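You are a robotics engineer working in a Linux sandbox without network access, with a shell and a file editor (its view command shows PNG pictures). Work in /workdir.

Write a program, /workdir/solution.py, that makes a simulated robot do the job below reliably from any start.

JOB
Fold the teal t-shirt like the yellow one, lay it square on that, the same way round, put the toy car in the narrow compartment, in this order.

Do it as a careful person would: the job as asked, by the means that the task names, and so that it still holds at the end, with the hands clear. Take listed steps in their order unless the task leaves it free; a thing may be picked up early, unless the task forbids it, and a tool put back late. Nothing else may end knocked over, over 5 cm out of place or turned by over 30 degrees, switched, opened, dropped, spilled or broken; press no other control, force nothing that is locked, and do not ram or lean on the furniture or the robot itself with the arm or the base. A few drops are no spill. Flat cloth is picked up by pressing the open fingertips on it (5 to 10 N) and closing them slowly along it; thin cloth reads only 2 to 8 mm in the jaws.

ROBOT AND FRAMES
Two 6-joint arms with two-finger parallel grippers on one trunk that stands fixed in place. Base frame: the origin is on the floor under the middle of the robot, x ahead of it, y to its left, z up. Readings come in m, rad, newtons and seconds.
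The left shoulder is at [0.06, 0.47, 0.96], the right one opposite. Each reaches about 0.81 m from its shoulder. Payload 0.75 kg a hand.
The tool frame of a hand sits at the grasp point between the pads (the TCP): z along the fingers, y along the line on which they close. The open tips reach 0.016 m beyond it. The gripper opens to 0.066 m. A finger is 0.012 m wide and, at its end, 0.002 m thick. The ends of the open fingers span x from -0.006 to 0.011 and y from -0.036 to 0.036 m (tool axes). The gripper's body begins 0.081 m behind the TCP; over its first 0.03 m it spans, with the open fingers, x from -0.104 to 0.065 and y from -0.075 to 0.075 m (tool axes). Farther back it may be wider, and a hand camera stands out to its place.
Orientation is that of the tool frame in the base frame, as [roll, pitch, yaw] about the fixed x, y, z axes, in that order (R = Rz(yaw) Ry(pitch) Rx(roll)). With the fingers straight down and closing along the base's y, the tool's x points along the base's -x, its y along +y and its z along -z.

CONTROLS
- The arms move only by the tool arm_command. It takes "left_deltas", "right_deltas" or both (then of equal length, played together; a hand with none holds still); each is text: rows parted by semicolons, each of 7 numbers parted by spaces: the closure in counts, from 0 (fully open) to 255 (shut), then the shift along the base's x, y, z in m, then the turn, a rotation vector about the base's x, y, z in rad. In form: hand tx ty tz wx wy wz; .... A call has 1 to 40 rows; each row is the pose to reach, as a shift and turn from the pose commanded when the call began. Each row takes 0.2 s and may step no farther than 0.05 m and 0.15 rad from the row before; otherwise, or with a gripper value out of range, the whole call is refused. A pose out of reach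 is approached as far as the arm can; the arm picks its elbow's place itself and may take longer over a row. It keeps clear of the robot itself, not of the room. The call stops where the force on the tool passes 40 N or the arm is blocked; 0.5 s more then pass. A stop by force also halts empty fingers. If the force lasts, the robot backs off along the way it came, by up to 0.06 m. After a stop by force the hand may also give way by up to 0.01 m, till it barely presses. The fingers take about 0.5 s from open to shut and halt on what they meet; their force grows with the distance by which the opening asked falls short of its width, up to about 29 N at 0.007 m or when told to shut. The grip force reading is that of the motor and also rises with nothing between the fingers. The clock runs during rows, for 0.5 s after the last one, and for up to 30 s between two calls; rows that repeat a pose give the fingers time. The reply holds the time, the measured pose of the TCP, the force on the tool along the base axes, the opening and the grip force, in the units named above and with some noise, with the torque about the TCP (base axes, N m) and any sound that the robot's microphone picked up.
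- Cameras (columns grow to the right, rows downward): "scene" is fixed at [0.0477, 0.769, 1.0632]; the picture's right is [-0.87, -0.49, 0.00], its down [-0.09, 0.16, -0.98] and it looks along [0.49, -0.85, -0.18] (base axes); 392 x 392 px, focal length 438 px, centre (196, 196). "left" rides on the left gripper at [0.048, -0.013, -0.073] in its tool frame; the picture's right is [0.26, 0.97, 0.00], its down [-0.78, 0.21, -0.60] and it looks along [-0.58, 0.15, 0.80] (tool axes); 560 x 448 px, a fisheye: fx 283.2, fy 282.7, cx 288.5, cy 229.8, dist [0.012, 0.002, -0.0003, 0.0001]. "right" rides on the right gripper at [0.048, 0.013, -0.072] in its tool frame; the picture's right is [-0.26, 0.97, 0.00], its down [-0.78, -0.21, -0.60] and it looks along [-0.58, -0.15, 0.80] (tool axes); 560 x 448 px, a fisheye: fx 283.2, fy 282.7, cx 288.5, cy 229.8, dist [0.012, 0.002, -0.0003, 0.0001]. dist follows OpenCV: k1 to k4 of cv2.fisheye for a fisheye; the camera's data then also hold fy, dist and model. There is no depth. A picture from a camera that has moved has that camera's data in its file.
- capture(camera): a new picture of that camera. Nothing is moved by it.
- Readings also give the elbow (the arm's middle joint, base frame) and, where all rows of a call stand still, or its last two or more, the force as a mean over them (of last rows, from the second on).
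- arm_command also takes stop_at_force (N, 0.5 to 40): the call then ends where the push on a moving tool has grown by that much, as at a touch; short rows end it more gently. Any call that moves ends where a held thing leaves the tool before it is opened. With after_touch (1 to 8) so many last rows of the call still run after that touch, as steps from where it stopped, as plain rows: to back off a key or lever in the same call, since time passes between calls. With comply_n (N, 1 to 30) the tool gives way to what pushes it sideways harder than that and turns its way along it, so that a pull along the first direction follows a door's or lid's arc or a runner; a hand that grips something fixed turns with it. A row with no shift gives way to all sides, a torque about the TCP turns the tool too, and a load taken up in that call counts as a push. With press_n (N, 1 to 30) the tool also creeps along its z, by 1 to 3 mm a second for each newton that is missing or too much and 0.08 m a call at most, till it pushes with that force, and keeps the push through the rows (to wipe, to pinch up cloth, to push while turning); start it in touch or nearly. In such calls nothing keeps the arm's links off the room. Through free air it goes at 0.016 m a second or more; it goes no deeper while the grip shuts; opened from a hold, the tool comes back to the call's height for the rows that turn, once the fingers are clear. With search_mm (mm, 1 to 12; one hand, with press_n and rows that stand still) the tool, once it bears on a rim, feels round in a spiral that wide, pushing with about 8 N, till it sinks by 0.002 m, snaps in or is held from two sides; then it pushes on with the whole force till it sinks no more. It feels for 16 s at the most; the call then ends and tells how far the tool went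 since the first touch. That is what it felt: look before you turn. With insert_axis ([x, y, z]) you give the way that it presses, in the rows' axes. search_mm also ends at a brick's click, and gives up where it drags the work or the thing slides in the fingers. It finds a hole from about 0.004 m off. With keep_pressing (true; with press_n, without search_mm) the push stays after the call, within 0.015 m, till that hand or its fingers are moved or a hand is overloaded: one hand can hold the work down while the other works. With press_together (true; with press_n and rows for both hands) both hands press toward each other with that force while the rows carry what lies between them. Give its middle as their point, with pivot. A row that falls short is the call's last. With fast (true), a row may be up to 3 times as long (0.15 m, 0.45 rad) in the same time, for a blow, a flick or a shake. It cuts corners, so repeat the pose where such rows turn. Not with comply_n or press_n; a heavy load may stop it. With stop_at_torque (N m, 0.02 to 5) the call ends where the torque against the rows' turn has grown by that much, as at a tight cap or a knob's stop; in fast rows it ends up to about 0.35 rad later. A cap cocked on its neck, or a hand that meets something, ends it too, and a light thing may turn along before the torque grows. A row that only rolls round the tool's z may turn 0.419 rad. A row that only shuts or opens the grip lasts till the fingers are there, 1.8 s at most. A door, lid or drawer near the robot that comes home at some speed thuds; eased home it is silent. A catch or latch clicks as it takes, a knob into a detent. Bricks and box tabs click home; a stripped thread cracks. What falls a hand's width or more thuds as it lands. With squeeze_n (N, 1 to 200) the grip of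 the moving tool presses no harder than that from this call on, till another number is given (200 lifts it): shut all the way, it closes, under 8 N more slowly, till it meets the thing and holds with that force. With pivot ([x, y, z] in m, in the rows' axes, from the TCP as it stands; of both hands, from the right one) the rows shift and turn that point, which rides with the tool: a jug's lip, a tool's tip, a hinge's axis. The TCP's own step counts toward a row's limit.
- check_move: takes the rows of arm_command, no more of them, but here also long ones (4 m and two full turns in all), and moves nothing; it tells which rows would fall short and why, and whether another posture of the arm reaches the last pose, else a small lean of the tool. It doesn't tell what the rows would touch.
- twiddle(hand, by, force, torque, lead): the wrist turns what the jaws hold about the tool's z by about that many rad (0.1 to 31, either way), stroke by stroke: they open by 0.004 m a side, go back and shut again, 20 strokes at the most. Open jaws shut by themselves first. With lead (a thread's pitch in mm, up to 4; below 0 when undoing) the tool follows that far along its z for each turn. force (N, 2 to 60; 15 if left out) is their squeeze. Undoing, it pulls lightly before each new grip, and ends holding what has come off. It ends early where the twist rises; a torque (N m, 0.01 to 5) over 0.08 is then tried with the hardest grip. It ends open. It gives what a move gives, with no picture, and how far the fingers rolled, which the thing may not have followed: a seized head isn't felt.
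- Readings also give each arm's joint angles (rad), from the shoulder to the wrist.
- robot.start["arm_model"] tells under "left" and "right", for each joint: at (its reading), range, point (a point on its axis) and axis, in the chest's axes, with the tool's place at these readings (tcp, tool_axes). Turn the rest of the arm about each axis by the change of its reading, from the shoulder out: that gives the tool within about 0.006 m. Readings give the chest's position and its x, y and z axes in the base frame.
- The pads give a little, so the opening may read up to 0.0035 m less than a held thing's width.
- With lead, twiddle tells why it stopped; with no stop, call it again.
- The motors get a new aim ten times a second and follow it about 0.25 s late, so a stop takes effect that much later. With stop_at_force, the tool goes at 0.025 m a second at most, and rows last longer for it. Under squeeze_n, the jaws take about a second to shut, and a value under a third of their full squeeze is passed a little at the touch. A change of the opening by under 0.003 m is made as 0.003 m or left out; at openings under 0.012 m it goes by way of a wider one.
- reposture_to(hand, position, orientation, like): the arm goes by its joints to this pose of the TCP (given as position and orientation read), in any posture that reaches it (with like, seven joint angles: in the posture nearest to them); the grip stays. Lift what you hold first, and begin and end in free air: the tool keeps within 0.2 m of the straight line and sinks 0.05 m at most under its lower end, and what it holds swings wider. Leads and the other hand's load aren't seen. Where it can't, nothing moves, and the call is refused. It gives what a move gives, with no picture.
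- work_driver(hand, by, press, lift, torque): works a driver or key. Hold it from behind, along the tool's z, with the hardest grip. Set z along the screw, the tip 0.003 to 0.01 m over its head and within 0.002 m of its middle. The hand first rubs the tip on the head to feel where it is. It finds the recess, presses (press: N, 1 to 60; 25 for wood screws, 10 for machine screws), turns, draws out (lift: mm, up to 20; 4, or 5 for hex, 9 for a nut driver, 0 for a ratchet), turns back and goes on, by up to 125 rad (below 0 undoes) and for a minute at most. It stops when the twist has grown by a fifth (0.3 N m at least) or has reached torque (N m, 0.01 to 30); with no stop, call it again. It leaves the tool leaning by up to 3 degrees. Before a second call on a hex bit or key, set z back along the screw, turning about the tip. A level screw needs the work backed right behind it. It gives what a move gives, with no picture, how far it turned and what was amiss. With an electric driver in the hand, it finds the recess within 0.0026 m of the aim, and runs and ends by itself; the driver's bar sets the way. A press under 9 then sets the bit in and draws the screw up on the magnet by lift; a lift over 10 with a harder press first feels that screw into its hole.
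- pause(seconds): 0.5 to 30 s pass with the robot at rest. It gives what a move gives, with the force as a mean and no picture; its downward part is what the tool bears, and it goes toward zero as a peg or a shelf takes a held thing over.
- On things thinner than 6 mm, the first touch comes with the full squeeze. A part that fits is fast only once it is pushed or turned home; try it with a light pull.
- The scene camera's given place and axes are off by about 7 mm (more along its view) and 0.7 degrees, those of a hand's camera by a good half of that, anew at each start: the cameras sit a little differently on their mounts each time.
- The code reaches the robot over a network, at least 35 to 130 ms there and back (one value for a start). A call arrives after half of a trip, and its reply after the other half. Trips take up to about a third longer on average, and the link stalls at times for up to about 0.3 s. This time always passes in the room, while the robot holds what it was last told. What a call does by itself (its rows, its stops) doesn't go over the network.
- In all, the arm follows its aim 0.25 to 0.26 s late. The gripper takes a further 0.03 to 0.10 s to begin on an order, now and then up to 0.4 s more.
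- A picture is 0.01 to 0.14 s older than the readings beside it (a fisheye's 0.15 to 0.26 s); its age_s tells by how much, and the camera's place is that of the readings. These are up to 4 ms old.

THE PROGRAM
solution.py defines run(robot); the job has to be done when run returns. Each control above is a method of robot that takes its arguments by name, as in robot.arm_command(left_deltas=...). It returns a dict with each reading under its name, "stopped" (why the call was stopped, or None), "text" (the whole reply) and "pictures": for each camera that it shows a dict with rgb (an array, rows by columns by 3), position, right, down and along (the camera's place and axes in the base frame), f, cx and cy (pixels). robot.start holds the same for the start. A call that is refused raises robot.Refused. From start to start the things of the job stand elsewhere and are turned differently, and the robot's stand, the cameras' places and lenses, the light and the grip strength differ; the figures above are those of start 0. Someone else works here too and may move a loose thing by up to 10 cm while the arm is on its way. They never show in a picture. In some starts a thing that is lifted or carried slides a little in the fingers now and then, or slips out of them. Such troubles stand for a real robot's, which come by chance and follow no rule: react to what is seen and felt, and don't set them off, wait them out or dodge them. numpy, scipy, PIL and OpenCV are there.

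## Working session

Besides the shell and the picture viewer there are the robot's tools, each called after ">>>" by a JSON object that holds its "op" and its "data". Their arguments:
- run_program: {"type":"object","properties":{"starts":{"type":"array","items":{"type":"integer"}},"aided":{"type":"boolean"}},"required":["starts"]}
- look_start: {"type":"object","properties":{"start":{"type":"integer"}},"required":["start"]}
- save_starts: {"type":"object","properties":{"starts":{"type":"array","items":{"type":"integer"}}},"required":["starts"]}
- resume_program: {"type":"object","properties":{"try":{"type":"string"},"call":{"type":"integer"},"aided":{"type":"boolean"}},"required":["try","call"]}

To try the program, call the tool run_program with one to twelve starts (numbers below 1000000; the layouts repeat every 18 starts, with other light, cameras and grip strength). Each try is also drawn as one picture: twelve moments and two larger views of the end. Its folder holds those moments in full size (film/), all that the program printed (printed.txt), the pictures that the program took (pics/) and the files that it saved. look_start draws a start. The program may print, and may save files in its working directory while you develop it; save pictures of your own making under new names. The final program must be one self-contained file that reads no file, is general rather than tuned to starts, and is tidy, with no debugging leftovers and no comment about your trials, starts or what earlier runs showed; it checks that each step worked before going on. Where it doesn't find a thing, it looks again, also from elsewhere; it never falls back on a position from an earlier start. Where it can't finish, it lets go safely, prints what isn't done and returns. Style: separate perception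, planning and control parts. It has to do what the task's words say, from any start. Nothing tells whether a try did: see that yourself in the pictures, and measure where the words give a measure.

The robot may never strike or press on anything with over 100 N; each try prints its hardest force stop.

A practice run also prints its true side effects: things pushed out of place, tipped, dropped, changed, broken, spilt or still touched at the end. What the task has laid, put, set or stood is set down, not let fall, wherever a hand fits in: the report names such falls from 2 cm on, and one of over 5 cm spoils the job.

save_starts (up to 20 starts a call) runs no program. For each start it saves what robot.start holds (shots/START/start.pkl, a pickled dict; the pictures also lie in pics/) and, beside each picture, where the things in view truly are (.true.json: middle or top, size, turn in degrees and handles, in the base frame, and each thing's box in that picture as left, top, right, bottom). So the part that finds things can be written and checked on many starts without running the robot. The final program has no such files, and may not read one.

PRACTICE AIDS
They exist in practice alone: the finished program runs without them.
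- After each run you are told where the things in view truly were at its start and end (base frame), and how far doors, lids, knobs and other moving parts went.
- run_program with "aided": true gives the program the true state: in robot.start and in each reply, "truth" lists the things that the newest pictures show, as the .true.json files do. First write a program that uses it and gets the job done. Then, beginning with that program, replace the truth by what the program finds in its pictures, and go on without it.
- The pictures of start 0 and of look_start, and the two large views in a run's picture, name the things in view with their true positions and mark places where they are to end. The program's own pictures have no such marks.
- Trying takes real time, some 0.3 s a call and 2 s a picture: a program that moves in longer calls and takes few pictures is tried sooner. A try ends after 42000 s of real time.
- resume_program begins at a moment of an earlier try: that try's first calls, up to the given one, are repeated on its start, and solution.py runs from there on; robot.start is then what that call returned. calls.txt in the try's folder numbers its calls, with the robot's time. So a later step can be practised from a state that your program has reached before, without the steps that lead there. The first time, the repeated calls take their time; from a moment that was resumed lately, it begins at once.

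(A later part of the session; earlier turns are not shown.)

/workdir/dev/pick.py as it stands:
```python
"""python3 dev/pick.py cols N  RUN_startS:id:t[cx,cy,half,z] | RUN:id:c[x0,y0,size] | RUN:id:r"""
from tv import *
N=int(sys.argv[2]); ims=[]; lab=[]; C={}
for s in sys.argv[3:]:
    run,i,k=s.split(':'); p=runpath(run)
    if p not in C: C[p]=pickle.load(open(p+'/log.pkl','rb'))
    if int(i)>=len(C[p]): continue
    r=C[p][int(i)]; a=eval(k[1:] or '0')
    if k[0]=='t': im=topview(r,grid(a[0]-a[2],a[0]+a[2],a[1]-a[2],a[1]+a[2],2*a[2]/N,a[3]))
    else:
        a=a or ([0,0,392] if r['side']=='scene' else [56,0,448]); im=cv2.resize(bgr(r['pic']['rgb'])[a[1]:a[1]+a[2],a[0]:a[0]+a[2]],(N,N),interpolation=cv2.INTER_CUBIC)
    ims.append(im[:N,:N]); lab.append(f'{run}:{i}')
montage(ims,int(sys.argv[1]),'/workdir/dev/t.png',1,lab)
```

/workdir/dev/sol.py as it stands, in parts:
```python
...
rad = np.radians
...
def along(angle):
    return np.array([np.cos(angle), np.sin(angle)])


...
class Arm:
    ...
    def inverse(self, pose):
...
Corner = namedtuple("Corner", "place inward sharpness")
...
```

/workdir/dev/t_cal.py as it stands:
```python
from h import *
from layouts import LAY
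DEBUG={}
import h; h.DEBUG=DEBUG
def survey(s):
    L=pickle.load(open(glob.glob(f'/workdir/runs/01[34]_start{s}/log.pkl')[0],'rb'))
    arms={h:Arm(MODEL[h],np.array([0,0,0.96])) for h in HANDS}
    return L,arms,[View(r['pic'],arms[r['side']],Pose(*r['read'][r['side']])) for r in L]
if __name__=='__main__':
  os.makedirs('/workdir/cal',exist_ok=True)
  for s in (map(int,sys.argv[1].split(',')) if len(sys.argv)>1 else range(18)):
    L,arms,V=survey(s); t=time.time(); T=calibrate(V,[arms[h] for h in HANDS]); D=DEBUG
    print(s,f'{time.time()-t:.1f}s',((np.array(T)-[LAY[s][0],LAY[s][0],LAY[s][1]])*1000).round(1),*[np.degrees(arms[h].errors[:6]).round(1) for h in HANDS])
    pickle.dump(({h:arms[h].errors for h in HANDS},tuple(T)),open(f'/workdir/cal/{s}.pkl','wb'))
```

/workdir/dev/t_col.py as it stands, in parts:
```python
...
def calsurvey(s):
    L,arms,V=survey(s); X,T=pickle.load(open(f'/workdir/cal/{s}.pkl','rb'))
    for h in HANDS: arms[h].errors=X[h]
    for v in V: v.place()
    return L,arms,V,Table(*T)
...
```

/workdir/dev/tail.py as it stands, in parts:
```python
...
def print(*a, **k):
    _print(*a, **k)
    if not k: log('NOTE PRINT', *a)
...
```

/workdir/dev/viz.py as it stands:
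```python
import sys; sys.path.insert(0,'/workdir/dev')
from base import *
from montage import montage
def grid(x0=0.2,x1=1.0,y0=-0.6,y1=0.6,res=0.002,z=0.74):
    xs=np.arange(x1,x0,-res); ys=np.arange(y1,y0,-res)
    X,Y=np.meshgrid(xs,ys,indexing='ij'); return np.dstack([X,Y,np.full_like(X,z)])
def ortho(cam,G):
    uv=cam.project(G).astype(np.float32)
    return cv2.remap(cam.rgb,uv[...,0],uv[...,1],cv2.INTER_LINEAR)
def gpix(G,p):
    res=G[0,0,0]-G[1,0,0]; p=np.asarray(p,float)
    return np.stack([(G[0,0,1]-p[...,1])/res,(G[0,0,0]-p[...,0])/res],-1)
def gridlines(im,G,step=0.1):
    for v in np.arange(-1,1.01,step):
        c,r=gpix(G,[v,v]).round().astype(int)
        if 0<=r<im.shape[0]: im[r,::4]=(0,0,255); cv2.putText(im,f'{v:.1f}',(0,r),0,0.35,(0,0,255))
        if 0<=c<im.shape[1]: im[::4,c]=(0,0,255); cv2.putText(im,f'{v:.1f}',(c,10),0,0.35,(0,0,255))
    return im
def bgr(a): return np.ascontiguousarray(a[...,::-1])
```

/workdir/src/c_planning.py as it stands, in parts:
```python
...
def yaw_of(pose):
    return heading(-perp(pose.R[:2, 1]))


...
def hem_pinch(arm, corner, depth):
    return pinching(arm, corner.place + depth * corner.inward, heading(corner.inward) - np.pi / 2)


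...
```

```bash
cd /workdir; cat src/b1_calibration.py; cat dev/layouts.py; cat dev/t_plan.py; cat dev/t_col.py
```

```text
# =====================================================================================
# Perception: pictures and calibration
# =====================================================================================

Table = namedtuple("Table", "near far left")


class View(Camera):
    """A picture of a hand's camera, placed where the arm's errors say that it truly was."""

    def __init__(self, picture, arm, read):
        super().__init__(picture)
        self.arm, self.read_p, self.read_R = arm, self.p, self.R
        q = arm.inverse(read)
        self.joints, self.load = arm.frames(q)[:2], arm.gravity_torque(q)
        self.place()
        smooth = cv2.GaussianBlur(self.rgb.astype(np.float32), (0, 0), 0.8) + 4
        bright = smooth.mean(2) > 0.6 * np.percentile(smooth.mean(2), 85)
        tint = np.log(smooth / smooth.mean(2, keepdims=True))
        plain = bright & (np.linalg.norm(tint - np.median(tint[bright], 0), axis=2) < 0.12)
        self.colour = smooth / np.median(smooth[plain if plain.any() else bright], 0)
        light = self.colour.max(2)
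        black = cv2.morphologyEx((light < 0.3).astype(np.uint8), cv2.MORPH_OPEN, disc(2))
        dim = cv2.morphologyEx(((light < 0.52) & (self.colour.min(2) > 0.75 * light)).astype(np.uint8),
                               cv2.MORPH_OPEN, disc(1))
        self.hidden = cv2.dilate(ndimage.binary_propagation(black, mask=black | dim).astype(np.uint8), disc(4)) > 0

    def place(self):
        errors, R, t = self.arm.errors, np.eye(3), np.zeros(3)
        for point, axis, angle in zip(*self.joints, errors[:6] + errors[6:12] * self.load):
            turn = rot(axis * angle)
            t, R = R @ (point - turn @ point) + t, R @ turn
        self.p = R @ (self.read_p + self.read_R @ errors[15:]) + t
        self.R = R @ self.read_R @ rot(errors[12:15])


def disc(radius):
    return cv2.getStructuringElement(cv2.MORPH_ELLIPSE, (2 * radius + 1,) * 2)


def spread(items, count):
    """At most `count` of the items, taken evenly."""
    return items[np.linspace(0, len(items) - 1, min(len(items), count)).astype(int)]


def sample(image, pixels):
    """The image's values at these (column, row) places; zero outside of it."""
    pixels = np.asarray(pixels, np.float32) - 0.5
    flat = pixels.ndim == 2
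    values = cv2.remap(image.astype(np.float32), pixels[None] if flat else pixels, None, cv2.INTER_LINEAR)
    return values[0] if flat else values


def edge_points(view):
    """The picture's edges to a fraction of a pixel, strongest first, and the way across each."""
    shade = np.log(cv2.GaussianBlur(view.colour, (0, 0), 0.9) + 0.05)
    dx, dy = (cv2.Sobel(shade, cv2.CV_32F, *order) / 8 for order in ((1, 0), (0, 1)))
    channel = np.argmax(dx * dx + dy * dy, 2)[..., None]
    dx, dy = (np.take_along_axis(g, channel, 2)[..., 0] for g in (dx, dy))
    strength = np.hypot(dx, dy)
    edges = cv2.Canny((dx * 1e4).astype(np.int16), (dy * 1e4).astype(np.int16), 70, 130, L2gradient=True)
    edges[view.hidden] = edges[:4] = edges[-4:] = edges[:, :4] = edges[:, -4:] = 0
    rows, columns = np.nonzero(edges)
    peak = strength[rows, columns]
    across = np.c_[dx[rows, columns], dy[rows, columns]] / peak[:, None]
    pixels = np.c_[columns, rows] + 0.5
    before, after = sample(strength, pixels - across), sample(strength, pixels + across)
    pixels += across * np.clip((before - after) / (2 * (before - 2 * peak + after) - 1e-9), -0.7, 0.7)[:, None]
    order = np.argsort(-peak)
    return pixels[order], across[order]


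def straight_edges(view):
    """Eight rays along each long straight edge of the room, in the camera's axes."""
    pixels, across = edge_points(view)
    tint = sample(view.colour, pixels)
    plain = np.abs(np.log(tint[:, 0] / tint[:, 1])) < 0.13
    pixels, across = pixels[plain], across[plain]
    rays = view.own_rays(pixels)
    normals = np.cross(rays, view.own_rays(pixels + across[:, ::-1] * [-1, 1]))
    normals /= np.linalg.norm(normals, axis=1, keepdims=True)
    free, lines = np.ones(len(rays), bool), []
    for seed in range(len(rays)):
        if not free[seed]:
            continue
        members = np.nonzero(free & (normals @ normals[seed] > 0.985) & (rays @ rays[seed] > np.cos(0.08))
                             & (np.abs(rays @ normals[seed]) < 0.007))[0]
        for _ in range(6):
            if len(members) < 12:
                break
            plane = np.linalg.svd(rays[members], full_matrices=False)[2][2]
            plane *= np.sign(plane @ normals[seed])
            members = np.nonzero(free & (normals @ plane > 0.97) & (np.abs(rays @ plane) < 0.003))[0]
            run = rays[members] @ np.cross(plane, rays[seed])
            members, run = members[np.argsort(run)], np.sort(run)
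            piece = np.cumsum(np.diff(run, prepend=run[:1]) > 0.04)
            members = members[piece == piece[np.argmin(np.abs(run))]] if len(members) else members
        free[members] = free[seed] = False
        if len(members) >= 45:
            lines.append(np.array([unit(rays[part].mean(0)) for part in np.array_split(members, 8)]))
    return lines


def shared_features(views):
    """For each pair of views, the rays to the features that both show."""
    sift, found = cv2.SIFT_create(contrastThreshold=0.006, edgeThreshold=7), []
    for view in views:
        clear = cv2.erode((~view.hidden).astype(np.uint8), disc(3))
        points, codes = sift.detectAndCompute(cv2.cvtColor(view.rgb, cv2.COLOR_RGB2GRAY), clear)
        if len(points) > 5:
            rays = view.own_rays(np.array([p.pt for p in points]) + 0.25)
            found.append((view, rays, np.sqrt(codes / codes.sum(1, keepdims=True))))
    pairs = []
    for (a, rays_a, codes_a), (b, rays_b, codes_b) in itertools.combinations(found, 2):
        likeness = codes_a @ codes_b.T
        best, unlike = likeness.argmax(1), np.sqrt(np.maximum(1 - np.sort(likeness, 1)[:, -2:], 0))
        good = (unlike[:, 1] < 0.78 * unlike[:, 0]) & (likeness.argmax(0)[best] == np.arange(len(best)))
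        good &= np.abs(ray_gaps(a, rays_a, b, rays_b[best])) < 0.1
        if good.sum() >= 6 and dist(a.p, b.p) > 0.04:
            kept = spread(np.nonzero(good)[0], 12)
            pairs.append((a, rays_a[kept], b, rays_b[best[kept]]))
    return pairs


def ray_gaps(a, rays_a, b, rays_b):
    """The angles by which rays of two views miss each other."""
    base, rays_a, rays_b = unit(b.p - a.p), rays_a @ a.R.T, rays_b @ b.R.T
    side_a, side_b = np.cross(base, rays_a), np.cross(base, rays_b)
    return (side_a * rays_b).sum(1) / np.sqrt((side_a ** 2 + side_b ** 2).sum(1) + 1e-9)


def line_misfit(view, rays, axis, point=None):
    """The angles between an edge's rays and a line along that axis (through that point)."""
    rays = rays @ view.R.T
    return rays @ unit(np.cross(rays.mean(0) if point is None else point - view.p, np.eye(3)[axis]))


def table_edge(lines, axis, low, high, tolerance):
    """The place across `axis` where most edges agree at the table's height, and these edges."""
    seen = []
    for view, rays in lines:
        ways = rays @ view.R.T
        if ways[:, 2].max() < -0.2:
            places = view.p + ways * ((TABLE_Z - view.p[2]) / ways[:, 2])[:, None]
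            place, length = places[:, 1 - axis].mean(), np.ptp(places[:, axis])
            if low < place < high and length > 0.08 and np.ptp(places[:, 1 - axis]) < 6 * tolerance * length:
                seen.append((place, dist(ways[0], ways[-1]), view, rays))
    if not seen:
        return 0.0, []
    places, weights = np.array([s[:2] for s in seen]).T
    middle = places[np.argmax(np.exp(-((places[:, None] - places) / tolerance) ** 2) @ weights)]
    return middle, [s[2:] for s in seen if abs(s[0] - middle) < 1.5 * tolerance]


ERROR_SPREAD = np.r_[0.02, 0.02, 0.02, 0.05, 0.05, 0.08, 1e-4, 0.003, 0.003, 0.02, 0.02, 1e-4,
                     [0.007] * 3, [0.004] * 3]
EDGE_RANGES = ((1, 0.1, 0.5), (1, 0.82, 1.2), (0, 0.25, 0.75))     # the table's near, far and left edges


def softened(errors):
    """Residuals whose squares grow only slowly beyond one, so that outliers count for little."""
    return np.sign(errors) * np.sqrt(np.log1p(errors ** 2))


def calibrate(views, arms):
    """Find the arms' errors from the room's square edges and from features; gives the table."""
    lines = [(view, rays) for view in views for rays in straight_edges(view)]
    pairs = shared_features(views)
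    usual = [Pose(above((0.44, arm.shoulder[1] / 2), 0.1), FINGERS_DOWN) for arm in arms]

    def apply(x):
        for arm, errors in zip(arms, x[:36].reshape(2, 18)):
            arm.errors = errors * ERROR_SPREAD
        for view in views:
            view.place()

    def residuals(x, scale, square, edges):
        apply(x)
        angles = [ray_gaps(*pair) for pair in pairs] + [line_misfit(*line) for line in square]
        for (axis, _, _), (_, members), place in zip(EDGE_RANGES, edges, x[36:] / 100):
            angles += 3 * [line_misfit(*line, axis, above((place, place), 0)) for line in members]
        tips = [(arm.true_pose(pose).tip - pose.tip) / 0.0015 for arm, pose in zip(arms, usual)]
        return np.concatenate([0.3 * softened(np.concatenate(angles + [[]]) / scale), *tips, x[:36]])

    x = np.zeros(39)
    for scale, tolerance in ((0.02, 0.0), (0.006, 0.02), (0.003, 0.012), (0.0015, 0.006)):
        edges = [table_edge(lines, *limits, tolerance) for limits in EDGE_RANGES]
        x[36:] = [100 * place for place, _ in edges]
        square = [(view, rays, axis) for view, rays in lines for axis in range(3)
                  if np.abs(line_misfit(view, rays, axis)).max() < 4 * scale * dist(rays[0], rays[-1])]
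        x = least_squares(residuals, x, args=(scale, square, edges), max_nfev=6).x
        apply(x)
    if not all(members for _, members in edges):
        raise Failure("the table's edges are not seen")
    return Table(*x[36:] / 100)
# start: (table dx, dy, box x,y,yaw, yellow x,y, car x,y,yaw)
LAY={0:(0,0,.721,-.301,-82,.754,-.296,.475,-.253,115),1:(0,0,.728,-.281,-63,.757,-.265,.458,-.415,60),2:(-.05,.05,.627,-.289,-92,.659,-.289,.421,-.144,-91),
3:(-.1,0,.611,-.28,-75,.643,-.271,.376,-.192,142),4:(0,0,.706,-.244,-77,.738,-.236,.389,-.154,9),5:(-.1,.1,.529,-.096,-106,.56,-.104,.296,-.196,-85),
6:(-.1,-.1,.558,-.356,-107,.59,-.364,.308,-.358,-95),7:(-.05,-.05,.656,-.389,-96,.689,-.392,.398,-.285,3),8:(0,0,.669,-.237,-106,.7,-.245,.412,-.225,-106),
9:(-.05,-.05,.614,-.278,-66,.643,-.263,.353,-.347,-115),10:(0,.1,.635,-.203,-82,.668,-.198,.399,-.311,84),11:(.05,-.05,.722,-.316,-116,.752,-.33,.444,-.375,-73),
12:(-.1,0,.63,-.196,-87,.663,-.193,.289,-.329,-179),13:(0,0,.708,-.233,-117,.738,-.247,.447,-.27,84),14:(-.1,0,.625,-.302,-99,.657,-.306,.348,-.358,-56),
15:(-.1,0,.613,-.245,-106,.645,-.253,.338,-.162,-149),16:(-.1,.1,.434,-.104,-90,.467,-.103,.401,-.311,64),17:(-.05,-.15,.609,-.352,-83,.641,-.347,.38,-.346,-87)}
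if __name__=='__main__':
    from h import *
    ims=[]; k=300
    px=lambda p:(int((0.65-p[1])*k),int((1.0-p[0])*k))
    def rect(im,c,yaw,sx,sy,col):
        u=along(d(yaw)); P=[np.array(c)+u*a*sx/2+perp(u)*b*sy/2 for a,b in ((1,1),(1,-1),(-1,-1),(-1,1))]; cv2.polylines(im,[np.array([px(p) for p in P])],True,col,2)
    for s,(dx,dy,bx,by,byaw,yx,yy,cx,cy,cyaw) in LAY.items():
        im=np.full((260,370,3),255,np.uint8)
        cv2.rectangle(im,px((0.335+dx,0.47+dy)),px((0.98+dx,-0.8)),(200,220,230),-1)
        rect(im,(0.865+dx,0.29+dy),2,.226,.322,(200,100,255)); rect(im,(bx,by),byaw,.216,.312,(200,100,255)); rect(im,(yx,yy),byaw,.18,.2,(0,200,200)); rect(im,(cx,cy),cyaw,.074,.041,(0,0,255))
        for p in ((.563,-.495),(.485,-.52)): cv2.circle(im,px((p[0]+dx,p[1]+dy)),6,(90,90,90),-1)
        for y in (0.47,-0.47):
            for r in (0.595,0.70): cv2.circle(im,px((0.06,y)),int(r*k),(255,0,0) if y>0 else (0,150,0),1)
        cv2.line(im,px((0.2,0)),px((1,0)),(0,0,0),1)
        ims.append(im)
    montage(ims,5,'/workdir/dev/t.png',1,list(LAY))
from t_col import *
from viz import bgr
ims=[]
for s in (map(int,sys.argv[1].split(',')) if len(sys.argv)>1 else range(18)):
    L,arms,V,T=calsurvey(s); t0=time.time()
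    bench=bench_on(T); pile=find_pile(V); car=find_car(V); box=find_box(V,pile); comp=find_compartment(V,box,pile); shirt=find_shirt(V,0.004)
    places,room=free_room(V,car); park=parking_place(arms['right'],bench,box,places,room)
    i=np.argmin(np.linalg.norm(places-park,axis=1)); off=box_off_the_bench(bench,box)
    packet=Block(np.array([max(bench.near-0.085,NEAREST_X)+0.2,0.125]),0.0,PACKET_SIZE,0.77); lay=box_for_laying(arms,bench,box,pile,packet,packet.at([(0.035,0.09),(0.035,-0.09)]))
    c=corner_to_lift(arms['left'],shirt,bench,0); A=arms['right']
    parked=car._replace(centre=park,yaw=A.bearing(park)); w1=car_way(A,box,car,parked); goal=car._replace(centre=comp.centre,yaw=comp.yaw+np.pi/2,top=0.8); w2=car_way(A,box,parked,goal)
    print(s,f'{time.time()-t0:.1f}s bench',np.round(bench,3),'car room',room_from_box(car.centre[None],bench,box).round(3),'park',park.round(3),room[i].round(3),room_from_box(park[None],bench,box).round(3),'off',off is not box,'lay',lay.centre.round(2),np.degrees(lay.yaw).round(),'comp',comp.size.round(3),c.place.round(3),'z',w1[-1].tip[2].round(3),'m',np.round([A.margin(p) for p in w1+w2+[car_grip(A,goal)]],2).min(),'lean',np.degrees(np.arccos(-car_grip(A,goal).R[2,2])).round(), 'yaws',np.degrees([yaw_of(car_grip(A,c)) for c in (car,parked,goal)]).round())
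    plan=Plan(0.75,cell=0.004); im=np.dstack([plan.blend(V,lambda v:v.colour[...,k])[0] for k in (2,1,0)]); im=np.clip(im*170,0,255).astype(np.uint8).copy()
    px=lambda p:np.int32(np.round(plan.pixels(p)))
    for b,col in ((box,(255,0,0)),(comp,(0,255,0)),(off,(255,255,0)),(lay,(0,0,255)),(packet,(0,0,0)),(parked,(0,0,255))): cv2.polylines(im,[px(b.corners())],True,col,1)
    ims.append(np.rot90(im[::-1][:, :],1).copy()[40:230, 30:340])
montage(ims,5 if len(ims)>6 else 3,'/workdir/dev/t.png',1,list(range(len(ims))))
from t_cal import *
def calsurvey(s):
    L,arms,V=survey(s); X,T=pickle.load(open(f'/workdir/cal/{s}.pkl','rb'))
    for h in HANDS: arms[h].errors=X[h]
    for v in V: v.place()
    return L,arms,V,Table(*T)
def truths(L):
    return {t['name']:t for r in L for t in r['truth']}
if __name__=='__main__':
    im=np.full((800,800,3),255,np.uint8); H=np.zeros((800,800)); C=np.zeros((800,800,3))
    for s in range(18):
        L,arms,V,T=calsurvey(s)
        for v in V[::1]:
            c=v.colour[~v.hidden][::7]; a=np.log(c[:,0]/c[:,1]); b=np.log(c[:,2]/c[:,1])
            u=np.clip((400+a*200).astype(int),0,799); w=np.clip((400-b*200).astype(int),0,799)
            np.add.at(H,(w,u),1); np.add.at(C,(w,u),c/c.max(1,keepdims=True))
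        if s<3: print({k:(t.get('centre') or t.get('top'),t.get('size'),t.get('yaw')) for k,t in truths(L).items()})
        a=arms
        print(s,*[((a[h].true_pose(P).tip-P.tip)*1000).round(0) for h,sg in zip(HANDS,(1,-1)) for P in (Pose(np.array([0.45,0.25*sg,0.75]),tool_axes(0)),Pose(np.array([0.45,0.05*sg,0.75]),tool_axes(-1.5*sg)),Pose(np.array([0.7,0.25*sg,0.8]),tool_axes(0,0.7)))])
    k=np.clip(np.log1p(H)/5,0,1)[...,None]; im=(k*C/np.maximum(H,1)[...,None]*255)[...,::-1].astype(np.uint8).copy()
    for g in np.arange(-2,2,0.5):
        im[int(400-g*200)%800,::5]=128; im[::5,int(400+g*200)]=128; cv2.putText(im,str(g),(int(400+g*200),790),0,0.4,(255,255,255)); cv2.putText(im,str(g),(0,int(400-g*200)),0,0.4,(255,255,255))
    cv2.imwrite('t.png',im)
```

```bash
cd /workdir; python3 dev/pick.py 2 700 049_start11:21:t[0.54,0.11,0.22,0.744] 049_start11:22:t[0.54,0.11,0.22,0.744] 049_start11:21:t[0.59,-0.04,0.07,0.744] 049_start11:22:t[0.59,-0.04,0.07,0.744]; sed -n 1,84p runs/049_start11/log.txt | grep NOTE | cut -c1-200
```

```text
NOTE STEP survey after call 0 t=0.0 real=0
NOTE calibrate [0.3821 1.0418 0.4223]
NOTE find_pile c=[ 0.738 -0.328] yaw=-26 size=[0.172 0.156]
NOTE find_car c=[ 0.442 -0.373] yaw=107 size=[0.074 0.041]
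NOTE find_box c=[ 0.718 -0.315] yaw=-25 size=[0.306 0.211]
NOTE find_shirt n=16 shot=15 c=[0.565 0.296] yaw=12 size=[0.19  0.207] fill=0.74 star=None whole=True
NOTE find_compartment c=[ 0.609 -0.263] yaw=-25 size=[0.057 0.205]
NOTE parking_place [ 0.524 -0.466]
NOTE STEP spread after call 34 t=32.3 real=72
NOTE find_shirt n=1 shot=16 c=[0.566 0.297] yaw=16 size=[0.191 0.217] fill=0.72 star=None whole=True
NOTE find_shirt n=2 shot=17 c=[0.566 0.296] yaw=16 size=[0.191 0.217] fill=0.71 star=None whole=True
NOTE fit_pattern [0.336 0.14 ] -34 fit=0.81
NOTE fit_pattern [0.698 0.543] 131 fit=0.83
NOTE corner_to_lift (array([0.469, 0.38 ]), 78)
NOTE SHUT {'left': (0.0047, [0.478, 0.371, 0.74])}
NOTE hanging_ends ([[0.509, 0.051, 0.913], [0.523, 0.102, 0.921]], array([0.524, 0.12 , 1.337]))
NOTE SHUT {'right': (0.002, [0.518, 0.054, 0.9])}
NOTE find_shirt n=1 shot=20 c=[0.499 0.207] yaw=-6 size=[0.288 0.392] fill=0.61 star=[0.4619 0.2341] whole=False
NOTE fit_pattern [0.274 0.079] -51 fit=1.00
NOTE SHUT {'left': (0.0026, [0.599, 0.201, 0.744])}
```

View /workdir/dev/t.png

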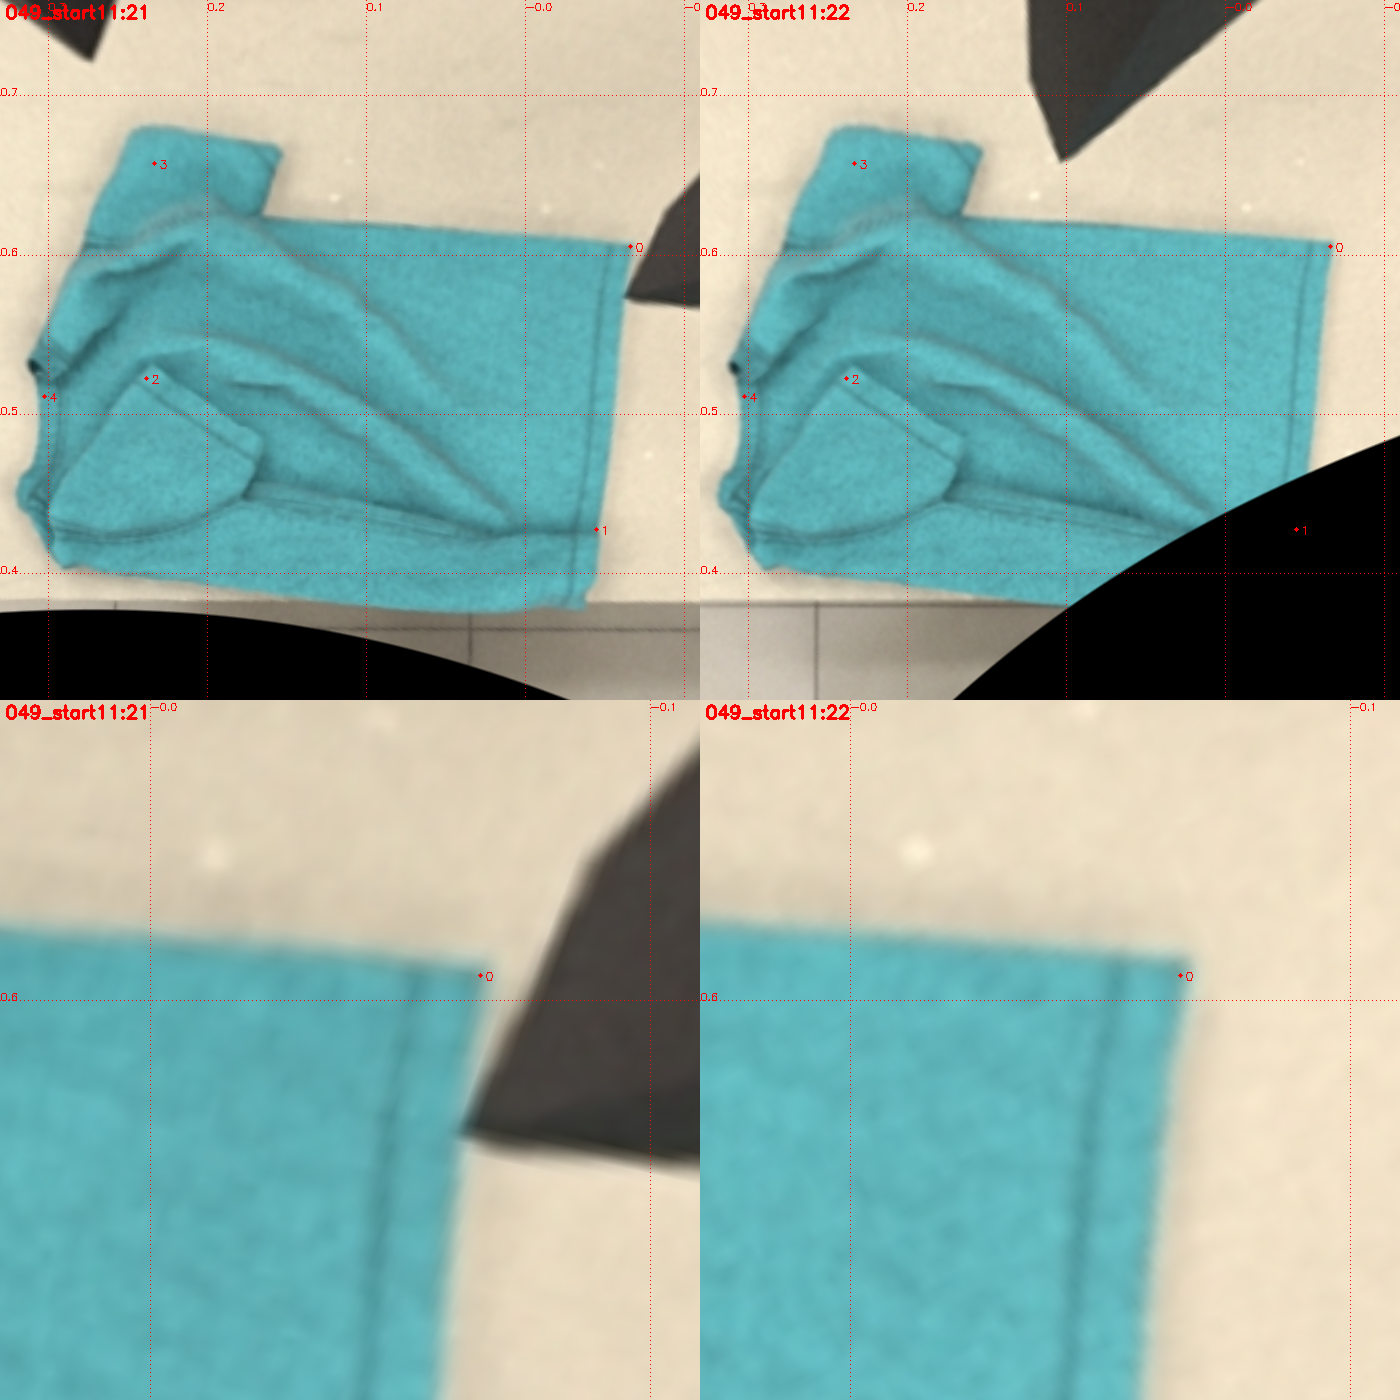

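```bash
cd /workdir; ls runs/049_start11 runs/049_start11/film; cat runs/049_start11/printed.txt | tail; sed -n 70,90p runs/049_start11/calls.txt | cut -c1-150; cd dev; python3 - <<'E'
from t_col import *
L,arms,V,T=calsurvey(11)
for p,inw in (((0.607,-0.069),rad(131)),((0.56,-0.05),rad(135))):
    P=hem_pinch(arms['right'],Corner(np.array(p),along(inw),1.5),0.016)
    print(P.tip,np.degrees(np.arccos(-P.R[2,2])),np.degrees(yaw_of(P)),P.R.round(2),np.degrees(arms['right'].inverse(P)))
E
grep -h "SHUT" /workdir/runs/04[3-9]*/log.txt | cut -c1-150
```

```text
runs/049_start11:
calls.txt
film
film.png
log.pkl
log.txt
pics
printed.txt
snaps.pkl
solution.py

runs/049_start11/film:
00_0s.png
01_15s.png
02_27s.png
03_32s.png
04_62s.png
05_74s.png
06_90s.png
07_102s.png
08_120s.png
09_130s.png
10_145s.png
11_159s.png
Trouble in fold_side: the cloth was not caught
halted
70 123.4 s arm_command
71 124.5 s pause
72 124.5 s capture
73 129.9 s arm_command
74 131.3 s arm_command
75 133.8 s arm_command
76 134.8 s arm_command
77 135.9 s arm_command
78 137.3 s arm_command
79 138.5 s arm_command
80 140.4 s arm_command
81 141.4 s arm_command
82 142.4 s arm_command
83 143.8 s arm_command
84 144.9 s arm_command
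85 146.9 s arm_command
86 147.9 s arm_command
87 149.1 s arm_command
88 150.0 s arm_command
89 151.4 s arm_command
90 152.2 s arm_command
[ 0.6002 -0.0537  0.7435] 36.0 40.99999999999999 [[-0.61 -0.66  0.44]
 [-0.53  0.75  0.39]
 [-0.59 -0.   -0.81]] [36.8468 60.1537 57.5714  5.484  26.4512 -8.275 ]
[ 0.5525 -0.0349  0.7426] 25.999999999999996 45.0 [[-0.64 -0.71  0.31]
 [-0.64  0.71  0.31]
 [-0.44 -0.   -0.9 ]] [40.8666 59.7741 54.4344  2.8244 39.8845 -5.8844]
NOTE SHUT {'right': (0.027, [0.472, -0.253, 0.754])}
NOTE SHUT {'left': (0.0029, [0.466, 0.38, 0.741])}
NOTE SHUT {'right': (0.0021, [0.494, 0.06, 0.913])}
NOTE SHUT {'left': (0.0055, [0.6, 0.189, 0.742])}
NOTE SHUT {'left': (0.0021, [0.622, 0.206, 0.741]), 'right': (0.0027, [0.532, -0.059, 0.744])}
NOTE SHUT {'right': (0.0027, [0.565, -0.323, 0.778])}
NOTE SHUT {'right': (0.0399, [0.378, -0.198, 0.753])}
NOTE SHUT {'left': (0.0045, [0.417, 0.387, 0.742])}
NOTE SHUT {'right': (0.0021, [0.445, 0.056, 0.928])}
NOTE SHUT {'left': (0.0036, [0.523, 0.195, 0.742])}
NOTE SHUT {'left': (0.0027, [0.567, 0.211, 0.742]), 'right': (0.0, [0.469, -0.039, 0.744])}
NOTE SHUT {'right': (0.0009, [0.466, -0.035, 0.745])}
NOTE SHUT {'right': (0.027, [0.473, -0.255, 0.753])}
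NOTE SHUT {'left': (0.0053, [0.467, 0.381, 0.74])}
NOTE SHUT {'right': (0.0025, [0.498, 0.057, 0.914])}
NOTE SHUT {'left': (0.0036, [0.604, 0.191, 0.743])}
NOTE SHUT {'left': (0.0038, [0.619, 0.233, 0.741]), 'right': (0.0029, [0.556, -0.033, 0.746])}
NOTE SHUT {'right': (0.0027, [0.566, -0.321, 0.78])}
NOTE SHUT {'right': (0.027, [0.478, -0.464, 0.753])}
NOTE SHUT {'right': (0.0027, [0.273, -0.327, 0.784])}
NOTE SHUT {'right': (0.0267, [0.377, -0.197, 0.754])}
NOTE SHUT {'right': (0.0267, [0.397, -0.258, 0.753])}
NOTE SHUT {'left': (0.0047, [0.478, 0.371, 0.74])}
NOTE SHUT {'right': (0.002, [0.518, 0.054, 0.9])}
NOTE SHUT {'left': (0.0026, [0.599, 0.201, 0.744])}
NOTE SHUT {'left': (0.0043, [0.673, 0.218, 0.744]), 'right': (0.0, [0.594, -0.047, 0.743])}
NOTE SHUT {'right': (0.0, [0.597, -0.046, 0.743])}
NOTE SHUT {'right': (0.0, [0.593, -0.044, 0.743])}
NOTE SHUT {'right': (0.027, [0.397, -0.313, 0.753])}
NOTE SHUT {'right': (0.0027, [0.273, -0.102, 0.784])}
NOTE SHUT {'left': (0.0048, [0.391, 0.434, 0.741])}
NOTE SHUT {'right': (0.0015, [0.429, 0.071, 0.918])}
NOTE SHUT {'left': (0.0034, [0.523, 0.191, 0.74])}
NOTE SHUT {'left': (0.0035, [0.566, 0.223, 0.74]), 'right': (0.0025, [0.483, -0.054, 0.741])}
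NOTE SHUT {'right': (0.0027, [0.374, -0.231, 0.786])}
NOTE SHUT {'right': (0.0027, [0.25, -0.277, 0.786])}
NOTE SHUT {'right': (0.0027, [0.249, -0.277, 0.786])}
NOTE SHUT {'right': (0.0027, [0.247, -0.277, 0.786])}
NOTE SHUT {'right': (0.0027, [0.247, -0.278, 0.787])}
NOTE SHUT {'right': (0.0027, [0.246, -0.277, 0.787])}
NOTE SHUT {'right': (0.0027, [0.245, -0.278, 0.787])}
NOTE SHUT {'right': (0.0027, [0.259, -0.268, 0.786])}
```

```bash
cd /workdir; python3 - <<'E'
import cv2,numpy as np
ims=[cv2.imread(f'runs/049_start11/film/{n}.png') for n in ('08_120s','09_130s','10_145s','11_159s')]
print(ims[0].shape)
im=np.vstack([np.hstack(ims[:2]),np.hstack(ims[2:])]); s=1500/im.shape[1]
cv2.imwrite('dev/t.png',cv2.resize(im,None,fx=s,fy=s,interpolation=cv2.INTER_CUBIC))
E
```

```text
(400, 640, 3)
```

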